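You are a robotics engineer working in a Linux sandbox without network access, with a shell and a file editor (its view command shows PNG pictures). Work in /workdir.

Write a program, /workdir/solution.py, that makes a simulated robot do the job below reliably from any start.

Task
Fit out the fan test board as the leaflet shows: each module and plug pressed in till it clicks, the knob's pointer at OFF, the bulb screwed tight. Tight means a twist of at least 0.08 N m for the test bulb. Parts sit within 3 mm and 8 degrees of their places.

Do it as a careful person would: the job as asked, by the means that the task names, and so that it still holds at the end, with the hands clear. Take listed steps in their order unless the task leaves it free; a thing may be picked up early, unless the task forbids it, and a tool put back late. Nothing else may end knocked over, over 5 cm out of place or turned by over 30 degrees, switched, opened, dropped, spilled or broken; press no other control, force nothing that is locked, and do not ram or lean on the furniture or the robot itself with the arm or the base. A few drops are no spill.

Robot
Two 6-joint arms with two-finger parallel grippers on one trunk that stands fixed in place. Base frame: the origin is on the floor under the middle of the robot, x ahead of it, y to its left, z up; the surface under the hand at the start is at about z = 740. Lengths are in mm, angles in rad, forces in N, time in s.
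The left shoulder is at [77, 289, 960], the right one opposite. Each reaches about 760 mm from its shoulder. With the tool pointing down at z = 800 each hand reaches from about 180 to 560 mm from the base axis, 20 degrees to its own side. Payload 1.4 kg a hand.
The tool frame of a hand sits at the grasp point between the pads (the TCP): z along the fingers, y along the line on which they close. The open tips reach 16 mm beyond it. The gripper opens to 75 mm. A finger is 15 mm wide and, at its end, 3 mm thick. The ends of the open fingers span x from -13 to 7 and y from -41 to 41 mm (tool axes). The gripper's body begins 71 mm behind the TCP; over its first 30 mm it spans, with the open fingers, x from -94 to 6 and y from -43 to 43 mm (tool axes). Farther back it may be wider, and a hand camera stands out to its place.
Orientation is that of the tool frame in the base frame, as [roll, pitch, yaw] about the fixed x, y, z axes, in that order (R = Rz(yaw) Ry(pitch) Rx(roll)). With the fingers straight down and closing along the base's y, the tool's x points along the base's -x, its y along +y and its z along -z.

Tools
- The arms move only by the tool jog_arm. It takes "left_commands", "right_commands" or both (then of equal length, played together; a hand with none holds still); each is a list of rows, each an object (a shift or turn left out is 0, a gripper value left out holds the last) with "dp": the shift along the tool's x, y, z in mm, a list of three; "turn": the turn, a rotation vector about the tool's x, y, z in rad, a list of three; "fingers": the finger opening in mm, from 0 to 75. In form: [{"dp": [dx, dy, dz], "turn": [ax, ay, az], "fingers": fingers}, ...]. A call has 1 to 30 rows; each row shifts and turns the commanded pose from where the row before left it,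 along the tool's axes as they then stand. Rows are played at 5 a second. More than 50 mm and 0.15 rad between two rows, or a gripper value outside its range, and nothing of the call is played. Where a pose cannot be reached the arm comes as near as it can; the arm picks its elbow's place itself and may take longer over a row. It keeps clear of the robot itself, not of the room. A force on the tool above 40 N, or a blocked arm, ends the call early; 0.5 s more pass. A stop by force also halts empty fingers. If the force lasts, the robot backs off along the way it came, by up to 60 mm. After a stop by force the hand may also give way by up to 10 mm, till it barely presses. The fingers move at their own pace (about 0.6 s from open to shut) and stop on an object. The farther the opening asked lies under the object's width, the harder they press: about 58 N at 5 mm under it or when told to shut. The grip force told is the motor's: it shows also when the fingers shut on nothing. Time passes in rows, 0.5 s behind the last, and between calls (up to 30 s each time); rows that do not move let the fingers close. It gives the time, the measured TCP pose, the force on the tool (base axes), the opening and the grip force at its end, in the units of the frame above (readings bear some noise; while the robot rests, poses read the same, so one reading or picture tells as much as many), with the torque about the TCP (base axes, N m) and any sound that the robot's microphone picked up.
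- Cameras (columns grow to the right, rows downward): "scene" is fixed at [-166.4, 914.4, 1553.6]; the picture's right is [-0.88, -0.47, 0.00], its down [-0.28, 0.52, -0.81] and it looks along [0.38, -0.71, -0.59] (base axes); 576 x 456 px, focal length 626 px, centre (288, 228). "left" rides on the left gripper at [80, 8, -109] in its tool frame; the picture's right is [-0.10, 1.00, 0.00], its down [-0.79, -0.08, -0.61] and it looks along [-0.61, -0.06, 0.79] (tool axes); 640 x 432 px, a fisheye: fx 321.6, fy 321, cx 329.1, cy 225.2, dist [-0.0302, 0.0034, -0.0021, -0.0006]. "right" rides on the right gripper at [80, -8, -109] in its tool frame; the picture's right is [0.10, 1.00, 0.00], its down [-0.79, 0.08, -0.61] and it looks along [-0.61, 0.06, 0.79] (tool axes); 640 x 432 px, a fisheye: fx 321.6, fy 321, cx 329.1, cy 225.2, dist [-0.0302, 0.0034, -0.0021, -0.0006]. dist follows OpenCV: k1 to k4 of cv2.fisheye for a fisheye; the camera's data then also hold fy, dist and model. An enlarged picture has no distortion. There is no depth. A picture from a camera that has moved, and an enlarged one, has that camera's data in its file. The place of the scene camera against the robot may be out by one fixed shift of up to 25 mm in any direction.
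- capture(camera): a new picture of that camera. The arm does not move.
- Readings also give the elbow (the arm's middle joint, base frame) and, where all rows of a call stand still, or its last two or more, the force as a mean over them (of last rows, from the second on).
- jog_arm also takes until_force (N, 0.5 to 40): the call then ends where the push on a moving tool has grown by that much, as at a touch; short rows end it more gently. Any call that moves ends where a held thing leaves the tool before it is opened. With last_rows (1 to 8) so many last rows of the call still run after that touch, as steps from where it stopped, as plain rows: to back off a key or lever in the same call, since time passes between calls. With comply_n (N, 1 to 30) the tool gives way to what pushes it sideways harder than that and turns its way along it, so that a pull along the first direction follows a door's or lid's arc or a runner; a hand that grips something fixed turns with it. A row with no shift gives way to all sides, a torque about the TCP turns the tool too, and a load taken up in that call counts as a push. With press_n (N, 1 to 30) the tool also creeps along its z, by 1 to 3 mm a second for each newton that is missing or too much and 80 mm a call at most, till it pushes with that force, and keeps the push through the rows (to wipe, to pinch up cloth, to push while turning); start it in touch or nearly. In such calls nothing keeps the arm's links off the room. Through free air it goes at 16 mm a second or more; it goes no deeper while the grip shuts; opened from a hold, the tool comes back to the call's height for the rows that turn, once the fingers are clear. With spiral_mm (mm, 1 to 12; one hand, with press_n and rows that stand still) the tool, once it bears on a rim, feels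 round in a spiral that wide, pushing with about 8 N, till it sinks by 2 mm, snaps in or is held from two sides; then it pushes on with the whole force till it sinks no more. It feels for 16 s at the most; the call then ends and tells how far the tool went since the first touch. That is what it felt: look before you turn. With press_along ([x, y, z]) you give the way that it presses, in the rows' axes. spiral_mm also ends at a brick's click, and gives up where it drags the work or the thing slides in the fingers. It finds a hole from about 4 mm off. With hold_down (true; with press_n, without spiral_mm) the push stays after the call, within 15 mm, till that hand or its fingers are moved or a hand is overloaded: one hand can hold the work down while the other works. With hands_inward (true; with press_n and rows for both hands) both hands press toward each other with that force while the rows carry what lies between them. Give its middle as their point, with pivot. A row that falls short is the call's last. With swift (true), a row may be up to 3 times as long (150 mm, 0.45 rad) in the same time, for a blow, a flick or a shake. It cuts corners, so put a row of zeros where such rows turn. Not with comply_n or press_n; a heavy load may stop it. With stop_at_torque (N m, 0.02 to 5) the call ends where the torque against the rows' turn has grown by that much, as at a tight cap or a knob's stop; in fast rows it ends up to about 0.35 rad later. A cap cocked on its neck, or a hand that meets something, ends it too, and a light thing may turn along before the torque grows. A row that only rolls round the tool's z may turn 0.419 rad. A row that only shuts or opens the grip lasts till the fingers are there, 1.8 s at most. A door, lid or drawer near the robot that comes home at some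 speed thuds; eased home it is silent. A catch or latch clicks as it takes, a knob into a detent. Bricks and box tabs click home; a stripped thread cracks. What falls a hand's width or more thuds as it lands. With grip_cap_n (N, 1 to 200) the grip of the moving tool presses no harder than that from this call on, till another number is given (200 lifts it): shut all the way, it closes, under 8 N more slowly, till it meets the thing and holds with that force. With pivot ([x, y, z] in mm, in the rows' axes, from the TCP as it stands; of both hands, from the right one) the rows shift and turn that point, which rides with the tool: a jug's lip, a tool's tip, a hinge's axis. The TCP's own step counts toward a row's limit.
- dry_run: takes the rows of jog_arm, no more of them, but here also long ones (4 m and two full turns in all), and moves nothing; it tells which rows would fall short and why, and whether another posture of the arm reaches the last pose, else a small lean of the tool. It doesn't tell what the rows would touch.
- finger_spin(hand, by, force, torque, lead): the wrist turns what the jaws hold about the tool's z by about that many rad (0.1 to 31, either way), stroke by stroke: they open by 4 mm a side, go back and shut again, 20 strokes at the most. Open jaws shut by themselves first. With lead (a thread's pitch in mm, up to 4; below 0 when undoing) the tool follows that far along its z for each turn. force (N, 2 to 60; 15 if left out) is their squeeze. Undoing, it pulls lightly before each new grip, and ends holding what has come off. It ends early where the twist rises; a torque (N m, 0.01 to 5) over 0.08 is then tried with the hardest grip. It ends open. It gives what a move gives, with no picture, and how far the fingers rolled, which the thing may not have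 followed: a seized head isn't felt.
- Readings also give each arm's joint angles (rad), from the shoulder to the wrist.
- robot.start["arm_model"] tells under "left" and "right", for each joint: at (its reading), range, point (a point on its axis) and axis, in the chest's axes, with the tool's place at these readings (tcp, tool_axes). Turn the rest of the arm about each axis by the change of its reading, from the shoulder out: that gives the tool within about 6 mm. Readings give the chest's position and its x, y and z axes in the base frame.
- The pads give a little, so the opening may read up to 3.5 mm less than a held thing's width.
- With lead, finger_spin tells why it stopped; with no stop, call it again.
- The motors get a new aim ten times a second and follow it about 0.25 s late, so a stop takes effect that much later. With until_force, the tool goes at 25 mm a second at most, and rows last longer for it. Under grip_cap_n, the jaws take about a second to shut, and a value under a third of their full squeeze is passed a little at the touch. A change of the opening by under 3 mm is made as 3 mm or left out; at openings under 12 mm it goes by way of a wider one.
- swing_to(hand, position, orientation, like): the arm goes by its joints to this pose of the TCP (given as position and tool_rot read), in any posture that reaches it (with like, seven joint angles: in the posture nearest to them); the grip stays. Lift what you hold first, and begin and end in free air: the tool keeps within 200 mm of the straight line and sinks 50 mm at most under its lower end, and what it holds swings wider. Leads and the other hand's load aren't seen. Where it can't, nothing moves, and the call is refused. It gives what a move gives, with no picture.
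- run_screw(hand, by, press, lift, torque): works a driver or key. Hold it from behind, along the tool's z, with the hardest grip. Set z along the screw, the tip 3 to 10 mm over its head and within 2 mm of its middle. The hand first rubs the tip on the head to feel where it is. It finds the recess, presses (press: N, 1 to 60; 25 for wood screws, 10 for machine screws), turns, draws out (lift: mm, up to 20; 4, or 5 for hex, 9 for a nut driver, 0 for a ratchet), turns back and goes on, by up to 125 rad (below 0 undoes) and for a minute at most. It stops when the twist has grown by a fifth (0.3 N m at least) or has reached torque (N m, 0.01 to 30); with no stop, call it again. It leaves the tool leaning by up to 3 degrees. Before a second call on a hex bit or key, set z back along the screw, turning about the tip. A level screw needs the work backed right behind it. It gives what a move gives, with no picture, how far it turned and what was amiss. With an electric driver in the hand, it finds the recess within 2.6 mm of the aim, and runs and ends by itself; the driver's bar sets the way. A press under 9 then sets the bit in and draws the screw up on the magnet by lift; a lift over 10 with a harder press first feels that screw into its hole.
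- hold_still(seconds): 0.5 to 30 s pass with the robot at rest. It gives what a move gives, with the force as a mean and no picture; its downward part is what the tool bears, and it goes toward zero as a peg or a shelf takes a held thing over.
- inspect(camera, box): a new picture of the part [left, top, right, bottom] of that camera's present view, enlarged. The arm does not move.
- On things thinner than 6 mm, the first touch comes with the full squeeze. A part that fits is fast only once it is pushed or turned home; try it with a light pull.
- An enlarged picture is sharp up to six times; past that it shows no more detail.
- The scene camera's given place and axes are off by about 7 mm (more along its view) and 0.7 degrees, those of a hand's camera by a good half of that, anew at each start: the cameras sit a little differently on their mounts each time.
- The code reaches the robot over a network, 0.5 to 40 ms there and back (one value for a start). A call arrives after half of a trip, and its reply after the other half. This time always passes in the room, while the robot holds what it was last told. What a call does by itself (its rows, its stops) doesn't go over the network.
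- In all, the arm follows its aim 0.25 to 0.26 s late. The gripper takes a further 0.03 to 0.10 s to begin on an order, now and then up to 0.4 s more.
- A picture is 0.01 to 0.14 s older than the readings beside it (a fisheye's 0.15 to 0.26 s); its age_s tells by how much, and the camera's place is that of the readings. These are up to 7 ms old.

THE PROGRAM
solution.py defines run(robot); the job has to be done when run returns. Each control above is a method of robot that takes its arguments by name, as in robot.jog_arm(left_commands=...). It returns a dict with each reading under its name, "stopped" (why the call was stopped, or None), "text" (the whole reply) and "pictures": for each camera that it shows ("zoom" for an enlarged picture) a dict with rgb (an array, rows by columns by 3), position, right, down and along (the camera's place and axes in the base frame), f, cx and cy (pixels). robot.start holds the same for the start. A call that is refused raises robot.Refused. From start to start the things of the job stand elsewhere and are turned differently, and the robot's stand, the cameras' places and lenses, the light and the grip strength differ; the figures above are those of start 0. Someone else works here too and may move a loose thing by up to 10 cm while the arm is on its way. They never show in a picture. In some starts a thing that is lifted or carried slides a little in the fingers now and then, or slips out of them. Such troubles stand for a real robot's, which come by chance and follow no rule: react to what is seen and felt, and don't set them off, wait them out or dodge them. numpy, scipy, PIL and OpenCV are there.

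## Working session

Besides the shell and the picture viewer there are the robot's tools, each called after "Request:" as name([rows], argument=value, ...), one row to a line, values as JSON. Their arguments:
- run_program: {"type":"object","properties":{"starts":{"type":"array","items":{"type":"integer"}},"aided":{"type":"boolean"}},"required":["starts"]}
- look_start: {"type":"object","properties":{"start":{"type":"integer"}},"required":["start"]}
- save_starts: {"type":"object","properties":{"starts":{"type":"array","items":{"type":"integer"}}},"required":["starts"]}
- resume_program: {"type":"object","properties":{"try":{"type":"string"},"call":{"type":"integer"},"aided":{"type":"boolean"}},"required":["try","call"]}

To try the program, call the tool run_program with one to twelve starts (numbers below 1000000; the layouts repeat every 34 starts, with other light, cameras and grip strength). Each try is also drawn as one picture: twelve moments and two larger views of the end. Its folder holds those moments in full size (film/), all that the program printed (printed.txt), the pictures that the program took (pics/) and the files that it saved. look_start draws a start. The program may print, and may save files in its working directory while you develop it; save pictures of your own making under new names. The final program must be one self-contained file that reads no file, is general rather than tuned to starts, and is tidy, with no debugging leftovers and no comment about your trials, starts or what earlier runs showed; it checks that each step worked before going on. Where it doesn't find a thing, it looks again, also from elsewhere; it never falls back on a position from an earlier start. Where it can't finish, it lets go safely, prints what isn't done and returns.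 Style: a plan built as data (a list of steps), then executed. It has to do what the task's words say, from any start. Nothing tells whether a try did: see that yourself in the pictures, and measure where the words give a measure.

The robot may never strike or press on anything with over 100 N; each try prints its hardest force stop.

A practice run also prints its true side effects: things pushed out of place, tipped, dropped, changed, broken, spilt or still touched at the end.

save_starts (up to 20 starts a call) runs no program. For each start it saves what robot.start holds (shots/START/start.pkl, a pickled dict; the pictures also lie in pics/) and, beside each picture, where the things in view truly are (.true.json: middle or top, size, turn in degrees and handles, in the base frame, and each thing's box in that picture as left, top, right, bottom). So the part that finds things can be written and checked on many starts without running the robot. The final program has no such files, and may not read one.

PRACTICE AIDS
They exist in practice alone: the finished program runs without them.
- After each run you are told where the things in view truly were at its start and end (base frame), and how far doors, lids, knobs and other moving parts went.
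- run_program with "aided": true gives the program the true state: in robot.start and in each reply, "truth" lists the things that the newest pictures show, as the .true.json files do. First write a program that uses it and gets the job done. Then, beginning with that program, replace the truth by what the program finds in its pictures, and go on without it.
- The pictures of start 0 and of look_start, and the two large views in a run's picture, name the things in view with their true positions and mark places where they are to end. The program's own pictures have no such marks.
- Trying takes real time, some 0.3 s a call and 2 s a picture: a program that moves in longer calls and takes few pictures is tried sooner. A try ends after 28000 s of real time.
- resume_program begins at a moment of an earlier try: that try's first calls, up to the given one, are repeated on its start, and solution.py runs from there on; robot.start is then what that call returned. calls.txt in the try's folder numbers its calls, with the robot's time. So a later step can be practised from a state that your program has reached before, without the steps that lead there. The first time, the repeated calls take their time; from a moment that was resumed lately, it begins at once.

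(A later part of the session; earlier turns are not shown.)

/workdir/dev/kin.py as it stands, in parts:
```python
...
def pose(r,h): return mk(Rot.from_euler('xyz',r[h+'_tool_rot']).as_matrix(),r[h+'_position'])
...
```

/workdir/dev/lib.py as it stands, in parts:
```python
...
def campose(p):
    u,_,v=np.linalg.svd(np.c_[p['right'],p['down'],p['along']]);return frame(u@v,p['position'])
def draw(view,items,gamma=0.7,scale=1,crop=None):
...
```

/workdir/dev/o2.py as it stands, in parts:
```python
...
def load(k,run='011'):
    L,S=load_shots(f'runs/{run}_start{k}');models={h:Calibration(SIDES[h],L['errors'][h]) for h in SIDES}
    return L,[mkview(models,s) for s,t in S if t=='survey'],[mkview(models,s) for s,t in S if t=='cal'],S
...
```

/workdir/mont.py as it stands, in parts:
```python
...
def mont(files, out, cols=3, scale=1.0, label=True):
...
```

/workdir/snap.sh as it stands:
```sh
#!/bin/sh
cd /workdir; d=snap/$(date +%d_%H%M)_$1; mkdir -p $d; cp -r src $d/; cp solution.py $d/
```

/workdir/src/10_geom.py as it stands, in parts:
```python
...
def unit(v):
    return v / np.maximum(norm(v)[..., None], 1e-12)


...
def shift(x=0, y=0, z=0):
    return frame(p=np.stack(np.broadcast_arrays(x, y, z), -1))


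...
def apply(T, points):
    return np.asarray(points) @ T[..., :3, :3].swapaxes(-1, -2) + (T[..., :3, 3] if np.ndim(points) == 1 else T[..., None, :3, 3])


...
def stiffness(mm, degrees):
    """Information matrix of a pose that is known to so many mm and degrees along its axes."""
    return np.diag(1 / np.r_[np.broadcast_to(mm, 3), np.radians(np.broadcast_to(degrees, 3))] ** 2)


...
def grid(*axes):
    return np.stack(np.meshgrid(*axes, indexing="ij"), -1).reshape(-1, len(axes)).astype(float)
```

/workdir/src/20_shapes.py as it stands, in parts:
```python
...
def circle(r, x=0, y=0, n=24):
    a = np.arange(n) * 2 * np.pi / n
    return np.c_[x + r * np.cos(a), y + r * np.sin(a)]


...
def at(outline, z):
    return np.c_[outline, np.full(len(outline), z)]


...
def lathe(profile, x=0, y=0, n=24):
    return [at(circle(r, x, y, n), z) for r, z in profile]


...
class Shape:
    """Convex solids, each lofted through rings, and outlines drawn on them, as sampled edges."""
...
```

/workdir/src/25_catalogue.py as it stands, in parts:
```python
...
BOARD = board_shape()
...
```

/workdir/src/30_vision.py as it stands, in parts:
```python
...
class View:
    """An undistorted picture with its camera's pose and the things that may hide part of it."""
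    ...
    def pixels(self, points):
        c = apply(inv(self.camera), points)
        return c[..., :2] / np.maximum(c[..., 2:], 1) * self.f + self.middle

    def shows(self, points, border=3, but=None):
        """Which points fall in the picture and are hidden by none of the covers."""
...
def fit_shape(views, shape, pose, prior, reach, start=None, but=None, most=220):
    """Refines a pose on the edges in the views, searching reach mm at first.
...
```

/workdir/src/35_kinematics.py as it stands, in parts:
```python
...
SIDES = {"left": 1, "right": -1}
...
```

View /workdir/tmp/o3.png

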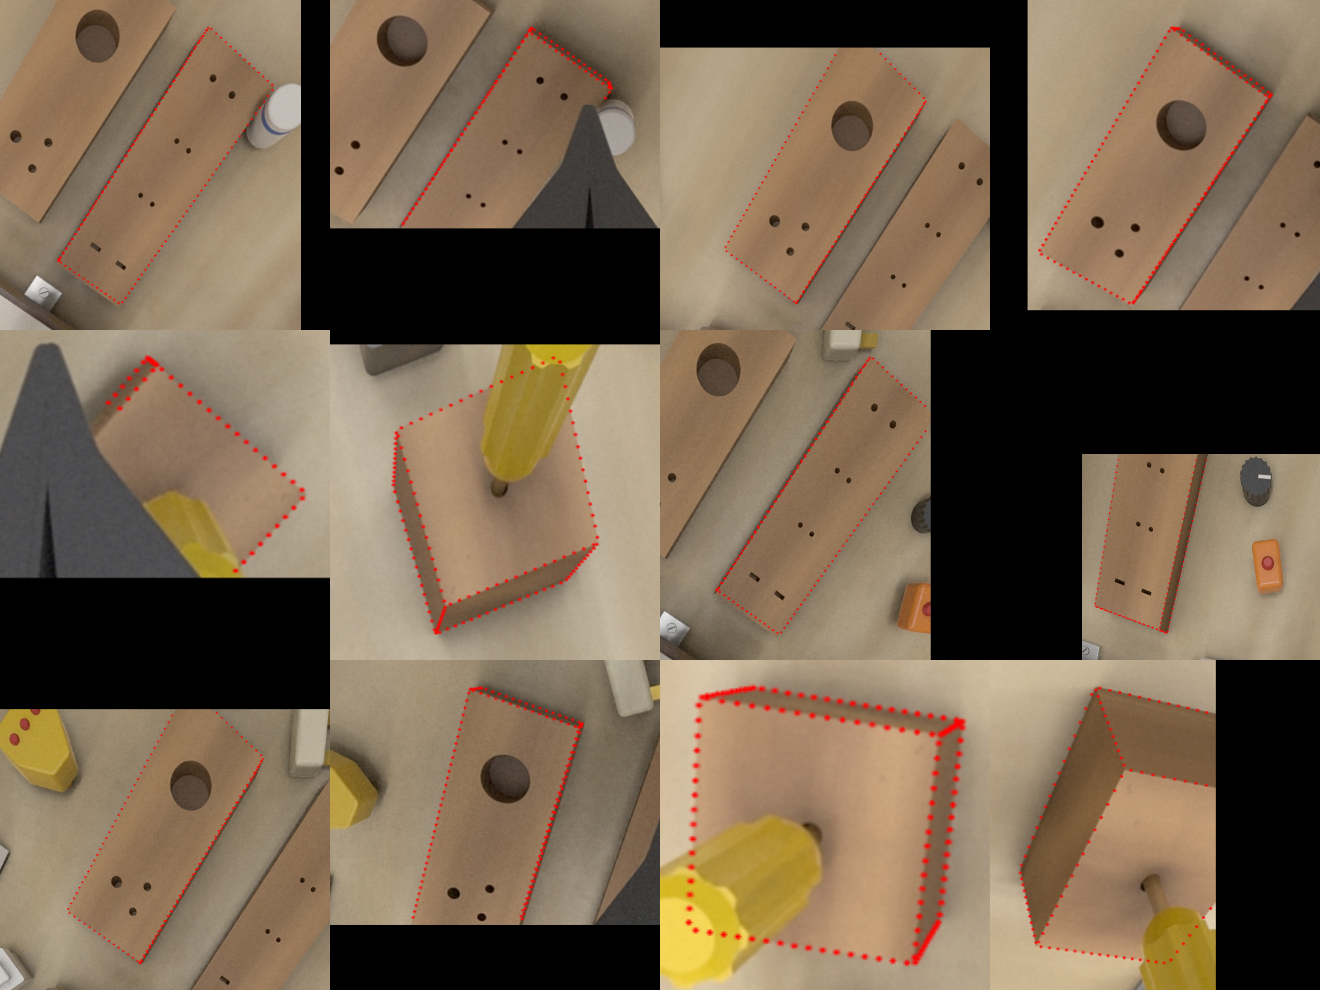

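```bash
cd /workdir; cat > dev/o4.py <<'E'
from dev.dim import *
from dev.o2 import load
def tent(x0,x1,y0,ya,za,y1):
    tri=np.array([(y0,0),(y1,0),(ya,za)]);return Shape([[np.c_[np.full(3,x),tri] for x in (x0,x1)]],spacing=5)
def rod(h): return Shape([lathe([(15,70),(15,h)],-391,80,10)],spacing=4)
ims=[];G=[]
for k in (0,15):
    L,V,C,S=load(k);p=pickle.load(open(f'shots/{k}/start.pkl','rb'))['pictures']['scene'];v=View(p,campose(p))
    f=max((fit_shape([v],BOARD,L['board']@shift(*d),stiffness(25,1),12) for d in grid([-20,0,20],[-20,0,20])),key=lambda f:f.score);print(f.score)
    G.append(([v],f.pose@shift(z=-40)))
P=dict(x0=-208,x1=212,y0=150,ya=330,za=240,y1=340)
for (v,),T in G: ims.append(draw(v,[(tent(**P),T),(rod(160),T),(BOARD,T@shift(z=40))],scale=2)[:900,:800])
mont(ims,'tmp/o4.png',2)
E
python3 -m dev.o4
```

```text
0.7936170344232393
0.829693524332718
```

View /workdir/tmp/o4.png

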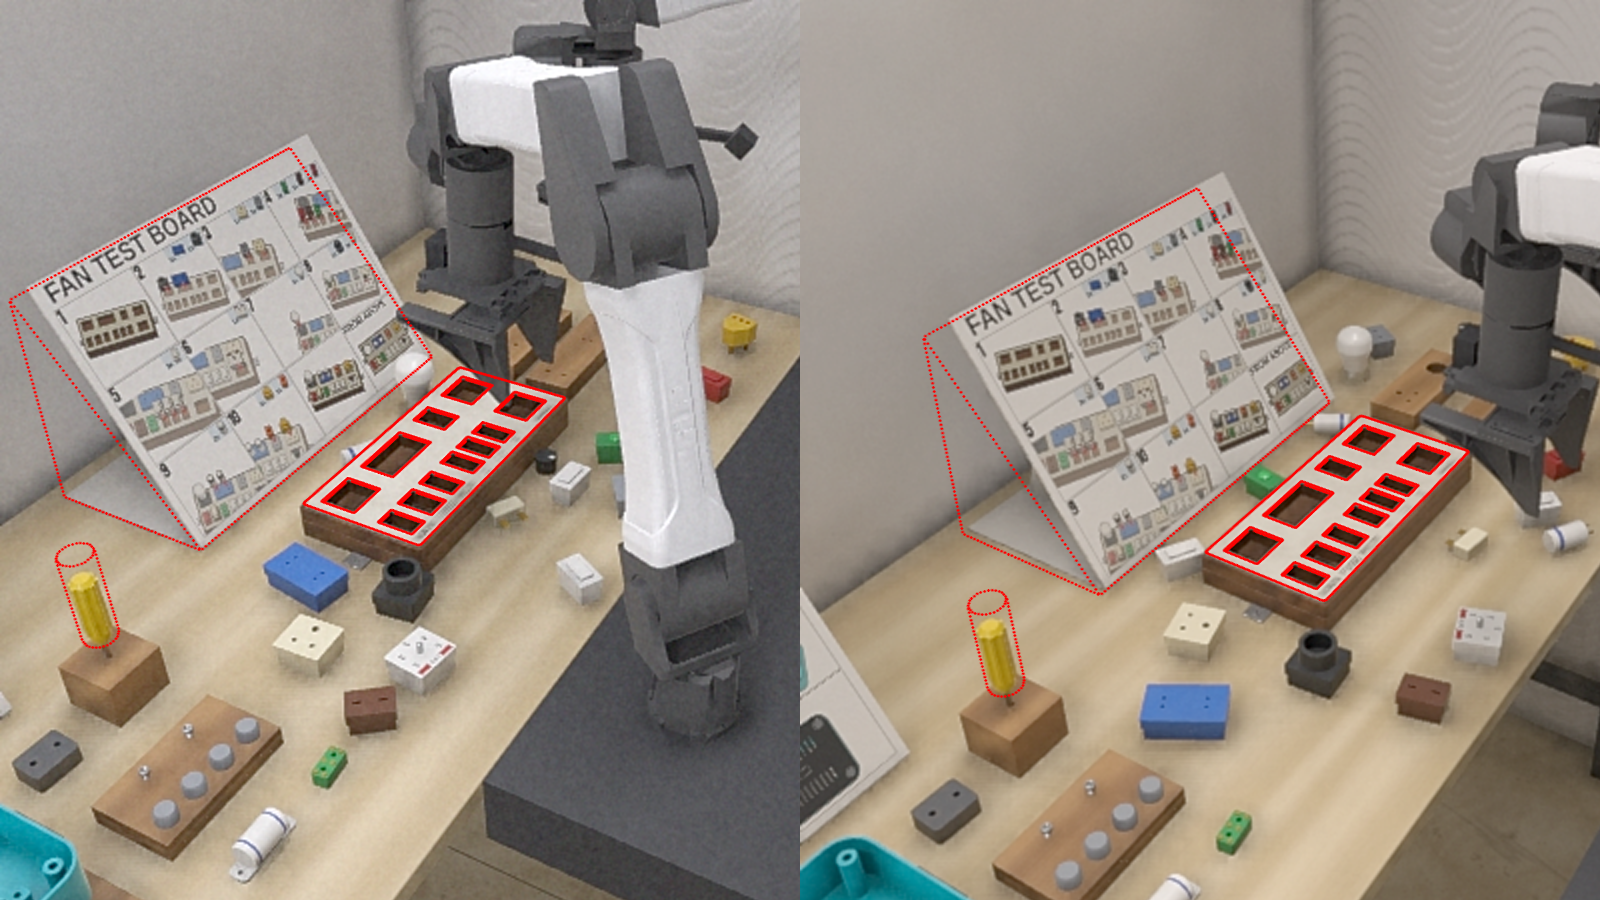

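```bash
cd /workdir
head -c 700 shots/6/pics/000_scene.true.json; echo; cat > dev/d1.py <<'E'
from dev.lib import *
from dev.o2 import load
NAME={'test bulb':'bulb','regulator knob':'knob','test capacitor':'capacitor'}
def truth(k):
    out={}
    for c in ('scene','left','right'):
        j=json.load(open(f'shots/{k}/pics/000_{c}.true.json'));j=j['things'] if isinstance(j,dict) else j
        for t in j:
            if 'middle' in t: out[(t['name'],tuple(t['middle']))]=t
    return [(NAME.get(n,n),np.array(m),t) for (n,m),t in out.items()]
if __name__=='__main__':
    for k in (0,1,5,6,7,8,9,10,12,14,15,18): print(k,len(truth(k)),end='; ')
E
python3 -m dev.d1
```

```text
{"time_s": 0.0, "things": [{"name": "bulb holder", "centre": [748.0, 223.0, 763.0], "size": [48.0, 44.0, 46.0], "yaw": 111.0, "tilt": 0, "foot_top_z": [740.0, 786.0], "box": [300, 95, 316, 114]}, {"name": "capacitor socket", "centre": [565.0, 182.0, 753.0], "size": [74.0, 44.0, 27.0], "yaw": 76.0, "tilt": 0, "foot_top_z": [740.0, 767.0], "box": [273, 145, 292, 161]}, {"name": "two-pin socket", "centre": [322.0, 41.0, 753.0], "size": [32.0, 44.0, 27.0], "yaw": 84.0, "tilt": 0, "foot_top_z": [740.0, 767.0], "box": [249, 219, 267, 237]}, {"name": "three-pin socket", "centre": [304.0, 222.0, 753.0], "size": [48.0, 44.0, 27.0], "yaw": -98.0, "tilt": 0, "foot_top_z": [740.0, 767.0], "box": [202, 1
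0 0; 1 0; 5 0; 6 0; 7 0; 8 0; 9 0; 10 0; 12 0; 14 0; 15 0; 18 0; 
```

```bash
cd /workdir; sed -i "s/if 'middle' in t: out\[(t\['name'\],tuple(t\['middle'\]))\]=t/if 'centre' in t: out[(t['name'],tuple(t['centre']))]=t/" dev/d1.py; python3 -m dev.d1; echo; python3 - <<'E'
from dev.d1 import *
import collections
C=collections.Counter()
for k in range(20):
    for n,m,t in truth(k): C[(n,t['tilt'],tuple(t['foot_top_z']))]+=1
for c in sorted(C):print(c,C[c])
E
```

```text
0 16; 1 16; 5 16; 6 16; 7 16; 8 16; 9 16; 10 16; 12 16; 14 16; 15 16; 18 16; 
('bulb', 0, (740.0, 812.0)) 13
('bulb', 0, (745.0, 818.0)) 5
('bulb', 78, (722.0, 796.0)) 1
('bulb', 78, (726.0, 792.0)) 1
('bulb holder', 0, (740.0, 786.0)) 20
('capacitor', 4, (739.0, 794.0)) 1
('capacitor', 6, (739.0, 794.0)) 1
('capacitor', 46, (732.0, 786.0)) 1
('capacitor', 90, (735.0, 768.0)) 4
('capacitor', 90, (735.0, 769.0)) 4
('capacitor', 90, (736.0, 768.0)) 2
('capacitor', 90, (737.0, 767.0)) 2
('capacitor', 90, (738.0, 766.0)) 9
('capacitor', 90, (740.0, 764.0)) 16
('capacitor socket', 0, (740.0, 767.0)) 20
('fan regulator', 0, (740.0, 778.0)) 20
('fuse base', 0, (740.0, 767.0)) 20
('fuse carrier', 90, (740.0, 758.0)) 20
('knob', 0, (740.0, 759.0)) 20
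('main switch', 0, (740.0, 771.0)) 20
('pilot lamp', 0, (740.0, 771.0)) 20
('rocker switch', 0, (740.0, 771.0)) 60
('three-pin socket', 0, (740.0, 767.0)) 20
('two-pin socket', 0, (740.0, 767.0)) 20
```

```bash
cd /workdir; cat > dev/d2.py <<'E'
from dev.d1 import *
def sample(v,P):
    ok=v.shows(P);uv=v.pixels(P[ok]).round().astype(int);return v.rgb[uv[:,1],uv[:,0]].astype(float)
rows={};plate=np.c_[grid(np.arange(-120,140,20),[-3,3]),np.zeros(26)]
for k in (0,1,5,6,7,8,9,10,12,14,15,18):
    L,V,C,S=load(k);hands=[s.hand for s,t in S if t=='survey'];ch=[s.hand for s,t in S if t=='cal']
    W={h:np.median(np.vstack([sample(v,apply(L['board'],plate)) for v,g in zip(C,ch) if g==h]),0) for h in SIDES}
    tabs={h:[] for h in SIDES}
    for n,m,t in truth(k):
        for v,h in zip(V,hands):
            if not v.shows(m[None],40)[0] or unit(v.camera[:3,3]-m)[2]<.6: continue
            w=W[h]/W[h].mean()
            c=np.median(sample(v,m+grid([-5,0,5],[-5,0,5],[-3,3])),0)/w;ring=sample(v,at(circle(48,*m[:2],40),740))/w
            if len(ring)<15: continue
            tb=np.median(ring,0);tabs[h].append(tb/tb.mean());rows.setdefault(n,[]).append(np.r_[c/c.mean(),c.mean()/tb.mean()])
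    print(k,W['left'],W['right'],np.median(tabs['left'],0),np.median(tabs['right'],0),np.std(tabs['right'],0))
for n,r in rows.items():
    print('%-17s'%n,len(r),*np.percentile(r,[5,50,95],axis=0))
E
python3 -m dev.d2 2>&1 | grep -v Warn
```

```text
  return _methods._mean(a, axis=axis, dtype=dtype,
  ret = ret.dtype.type(ret / rcount)
0 [183.5 178.  171. ] [196. 184. 168.] [1.11 1.03 0.87] [1.12 1.02 0.86] [0.03 0.01 0.02]
1 [187.5 193.  180. ] [209. 201. 186.] [1.11 1.02 0.87] [1.13 1.02 0.85] [0.02 0.01 0.02]
5 [208. 205. 194.] [217. 211. 196.] [1.1  1.02 0.87] [1.12 1.02 0.86] [0.02 0.01 0.02]
6 [208. 202. 190.] [208. 194. 170.] [1.1  1.02 0.88] [1.11 1.02 0.86] [0.03 0.01 0.04]
7 [185.5 165.  143. ] [196.  181.5 163. ] [1.11 1.02 0.87] [1.13 1.02 0.84] [0.04 0.01 0.04]
8 [222.  212.  197.5] [185. 178. 167.] [1.1  1.02 0.87] [1.14 1.03 0.84] [0.04 0.01 0.04]
9 [187. 181. 167.] [214. 199. 183.] [1.12 1.02 0.86] [1.14 1.03 0.83] [0.03 0.01 0.03]
10 [181.  182.5 174. ] [209. 195. 183.] [1.11 1.02 0.86] [1.12 1.02 0.85] [0.03 0.01 0.03]
12 [211.  199.5 182. ] [194.  186.5 171. ] [1.11 1.02 0.87] [1.12 1.02 0.86] [0.03 0.01 0.03]
14 [200.5 186.  165. ] [196.  189.5 174. ] nan [1.13 1.02 0.84] [0.02 0.02 0.03]
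15 [201. 195. 181.] [228. 216. 201.] [1.11 1.02 0.86] [1.11 1.03 0.86] [0.02 0.02 0.02]
18 [219. 198. 174.] [193. 188. 172.] [1.11 1.02 0.87] [1.12 1.02 0.85] [0.03 0.01 0.03]
bulb holder       27 [0.93 0.97 0.98 0.14] [0.95 0.98 1.08 0.35] [1.02 1.   1.09 0.46]
capacitor socket  28 [0.52 0.86 1.42 0.8 ] [0.57 0.87 1.56 0.91] [0.69 0.89 1.62 1.11]
two-pin socket    29 [0.92 0.97 1.07 0.86] [0.93 0.98 1.09 1.01] [0.95 0.99 1.1  1.19]
three-pin socket  23 [1.   1.01 0.94 1.21] [1.03 1.02 0.95 1.33] [1.04 1.03 0.98 1.46]
main switch       36 [1.32 0.62 0.61 0.48] [1.5  0.73 0.77 0.73] [1.75 0.83 0.86 0.9 ]
fuse base         25 [1.03 0.9  0.78 0.47] [1.18 0.92 0.89 0.59] [1.31 1.01 1.01 1.  ]
pilot lamp        30 [0.52 1.22 0.8  0.49] [0.67 1.43 0.89 0.71] [0.84 1.65 0.96 0.89]
rocker switch     100 [0.96 0.98 0.96 0.9 ] [0.97 0.99 1.04 1.46] [1.04 1.   1.05 1.7 ]
fan regulator     25 [0.95 0.99 1.04 1.28] [0.96 0.99 1.05 1.37] [0.97 0.99 1.06 1.51]
bulb              29 [0.97 0.99 0.93 0.91] [0.98 0.99 1.03 1.48] [1.07 1.   1.04 1.85]
fuse carrier      33 [1.02 1.02 0.59 0.55] [1.14 1.02 0.84 0.87] [1.28 1.13 0.95 1.38]
knob              25 [0.94 0.97 0.86 0.37] [0.96 0.99 1.05 0.53] [1.13 1.02 1.08 1.12]
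capacitor         67 [0.96 0.95 0.89 0.8 ] [0.97 0.99 1.03 1.33] [1.09 1.01 1.08 1.61]
```

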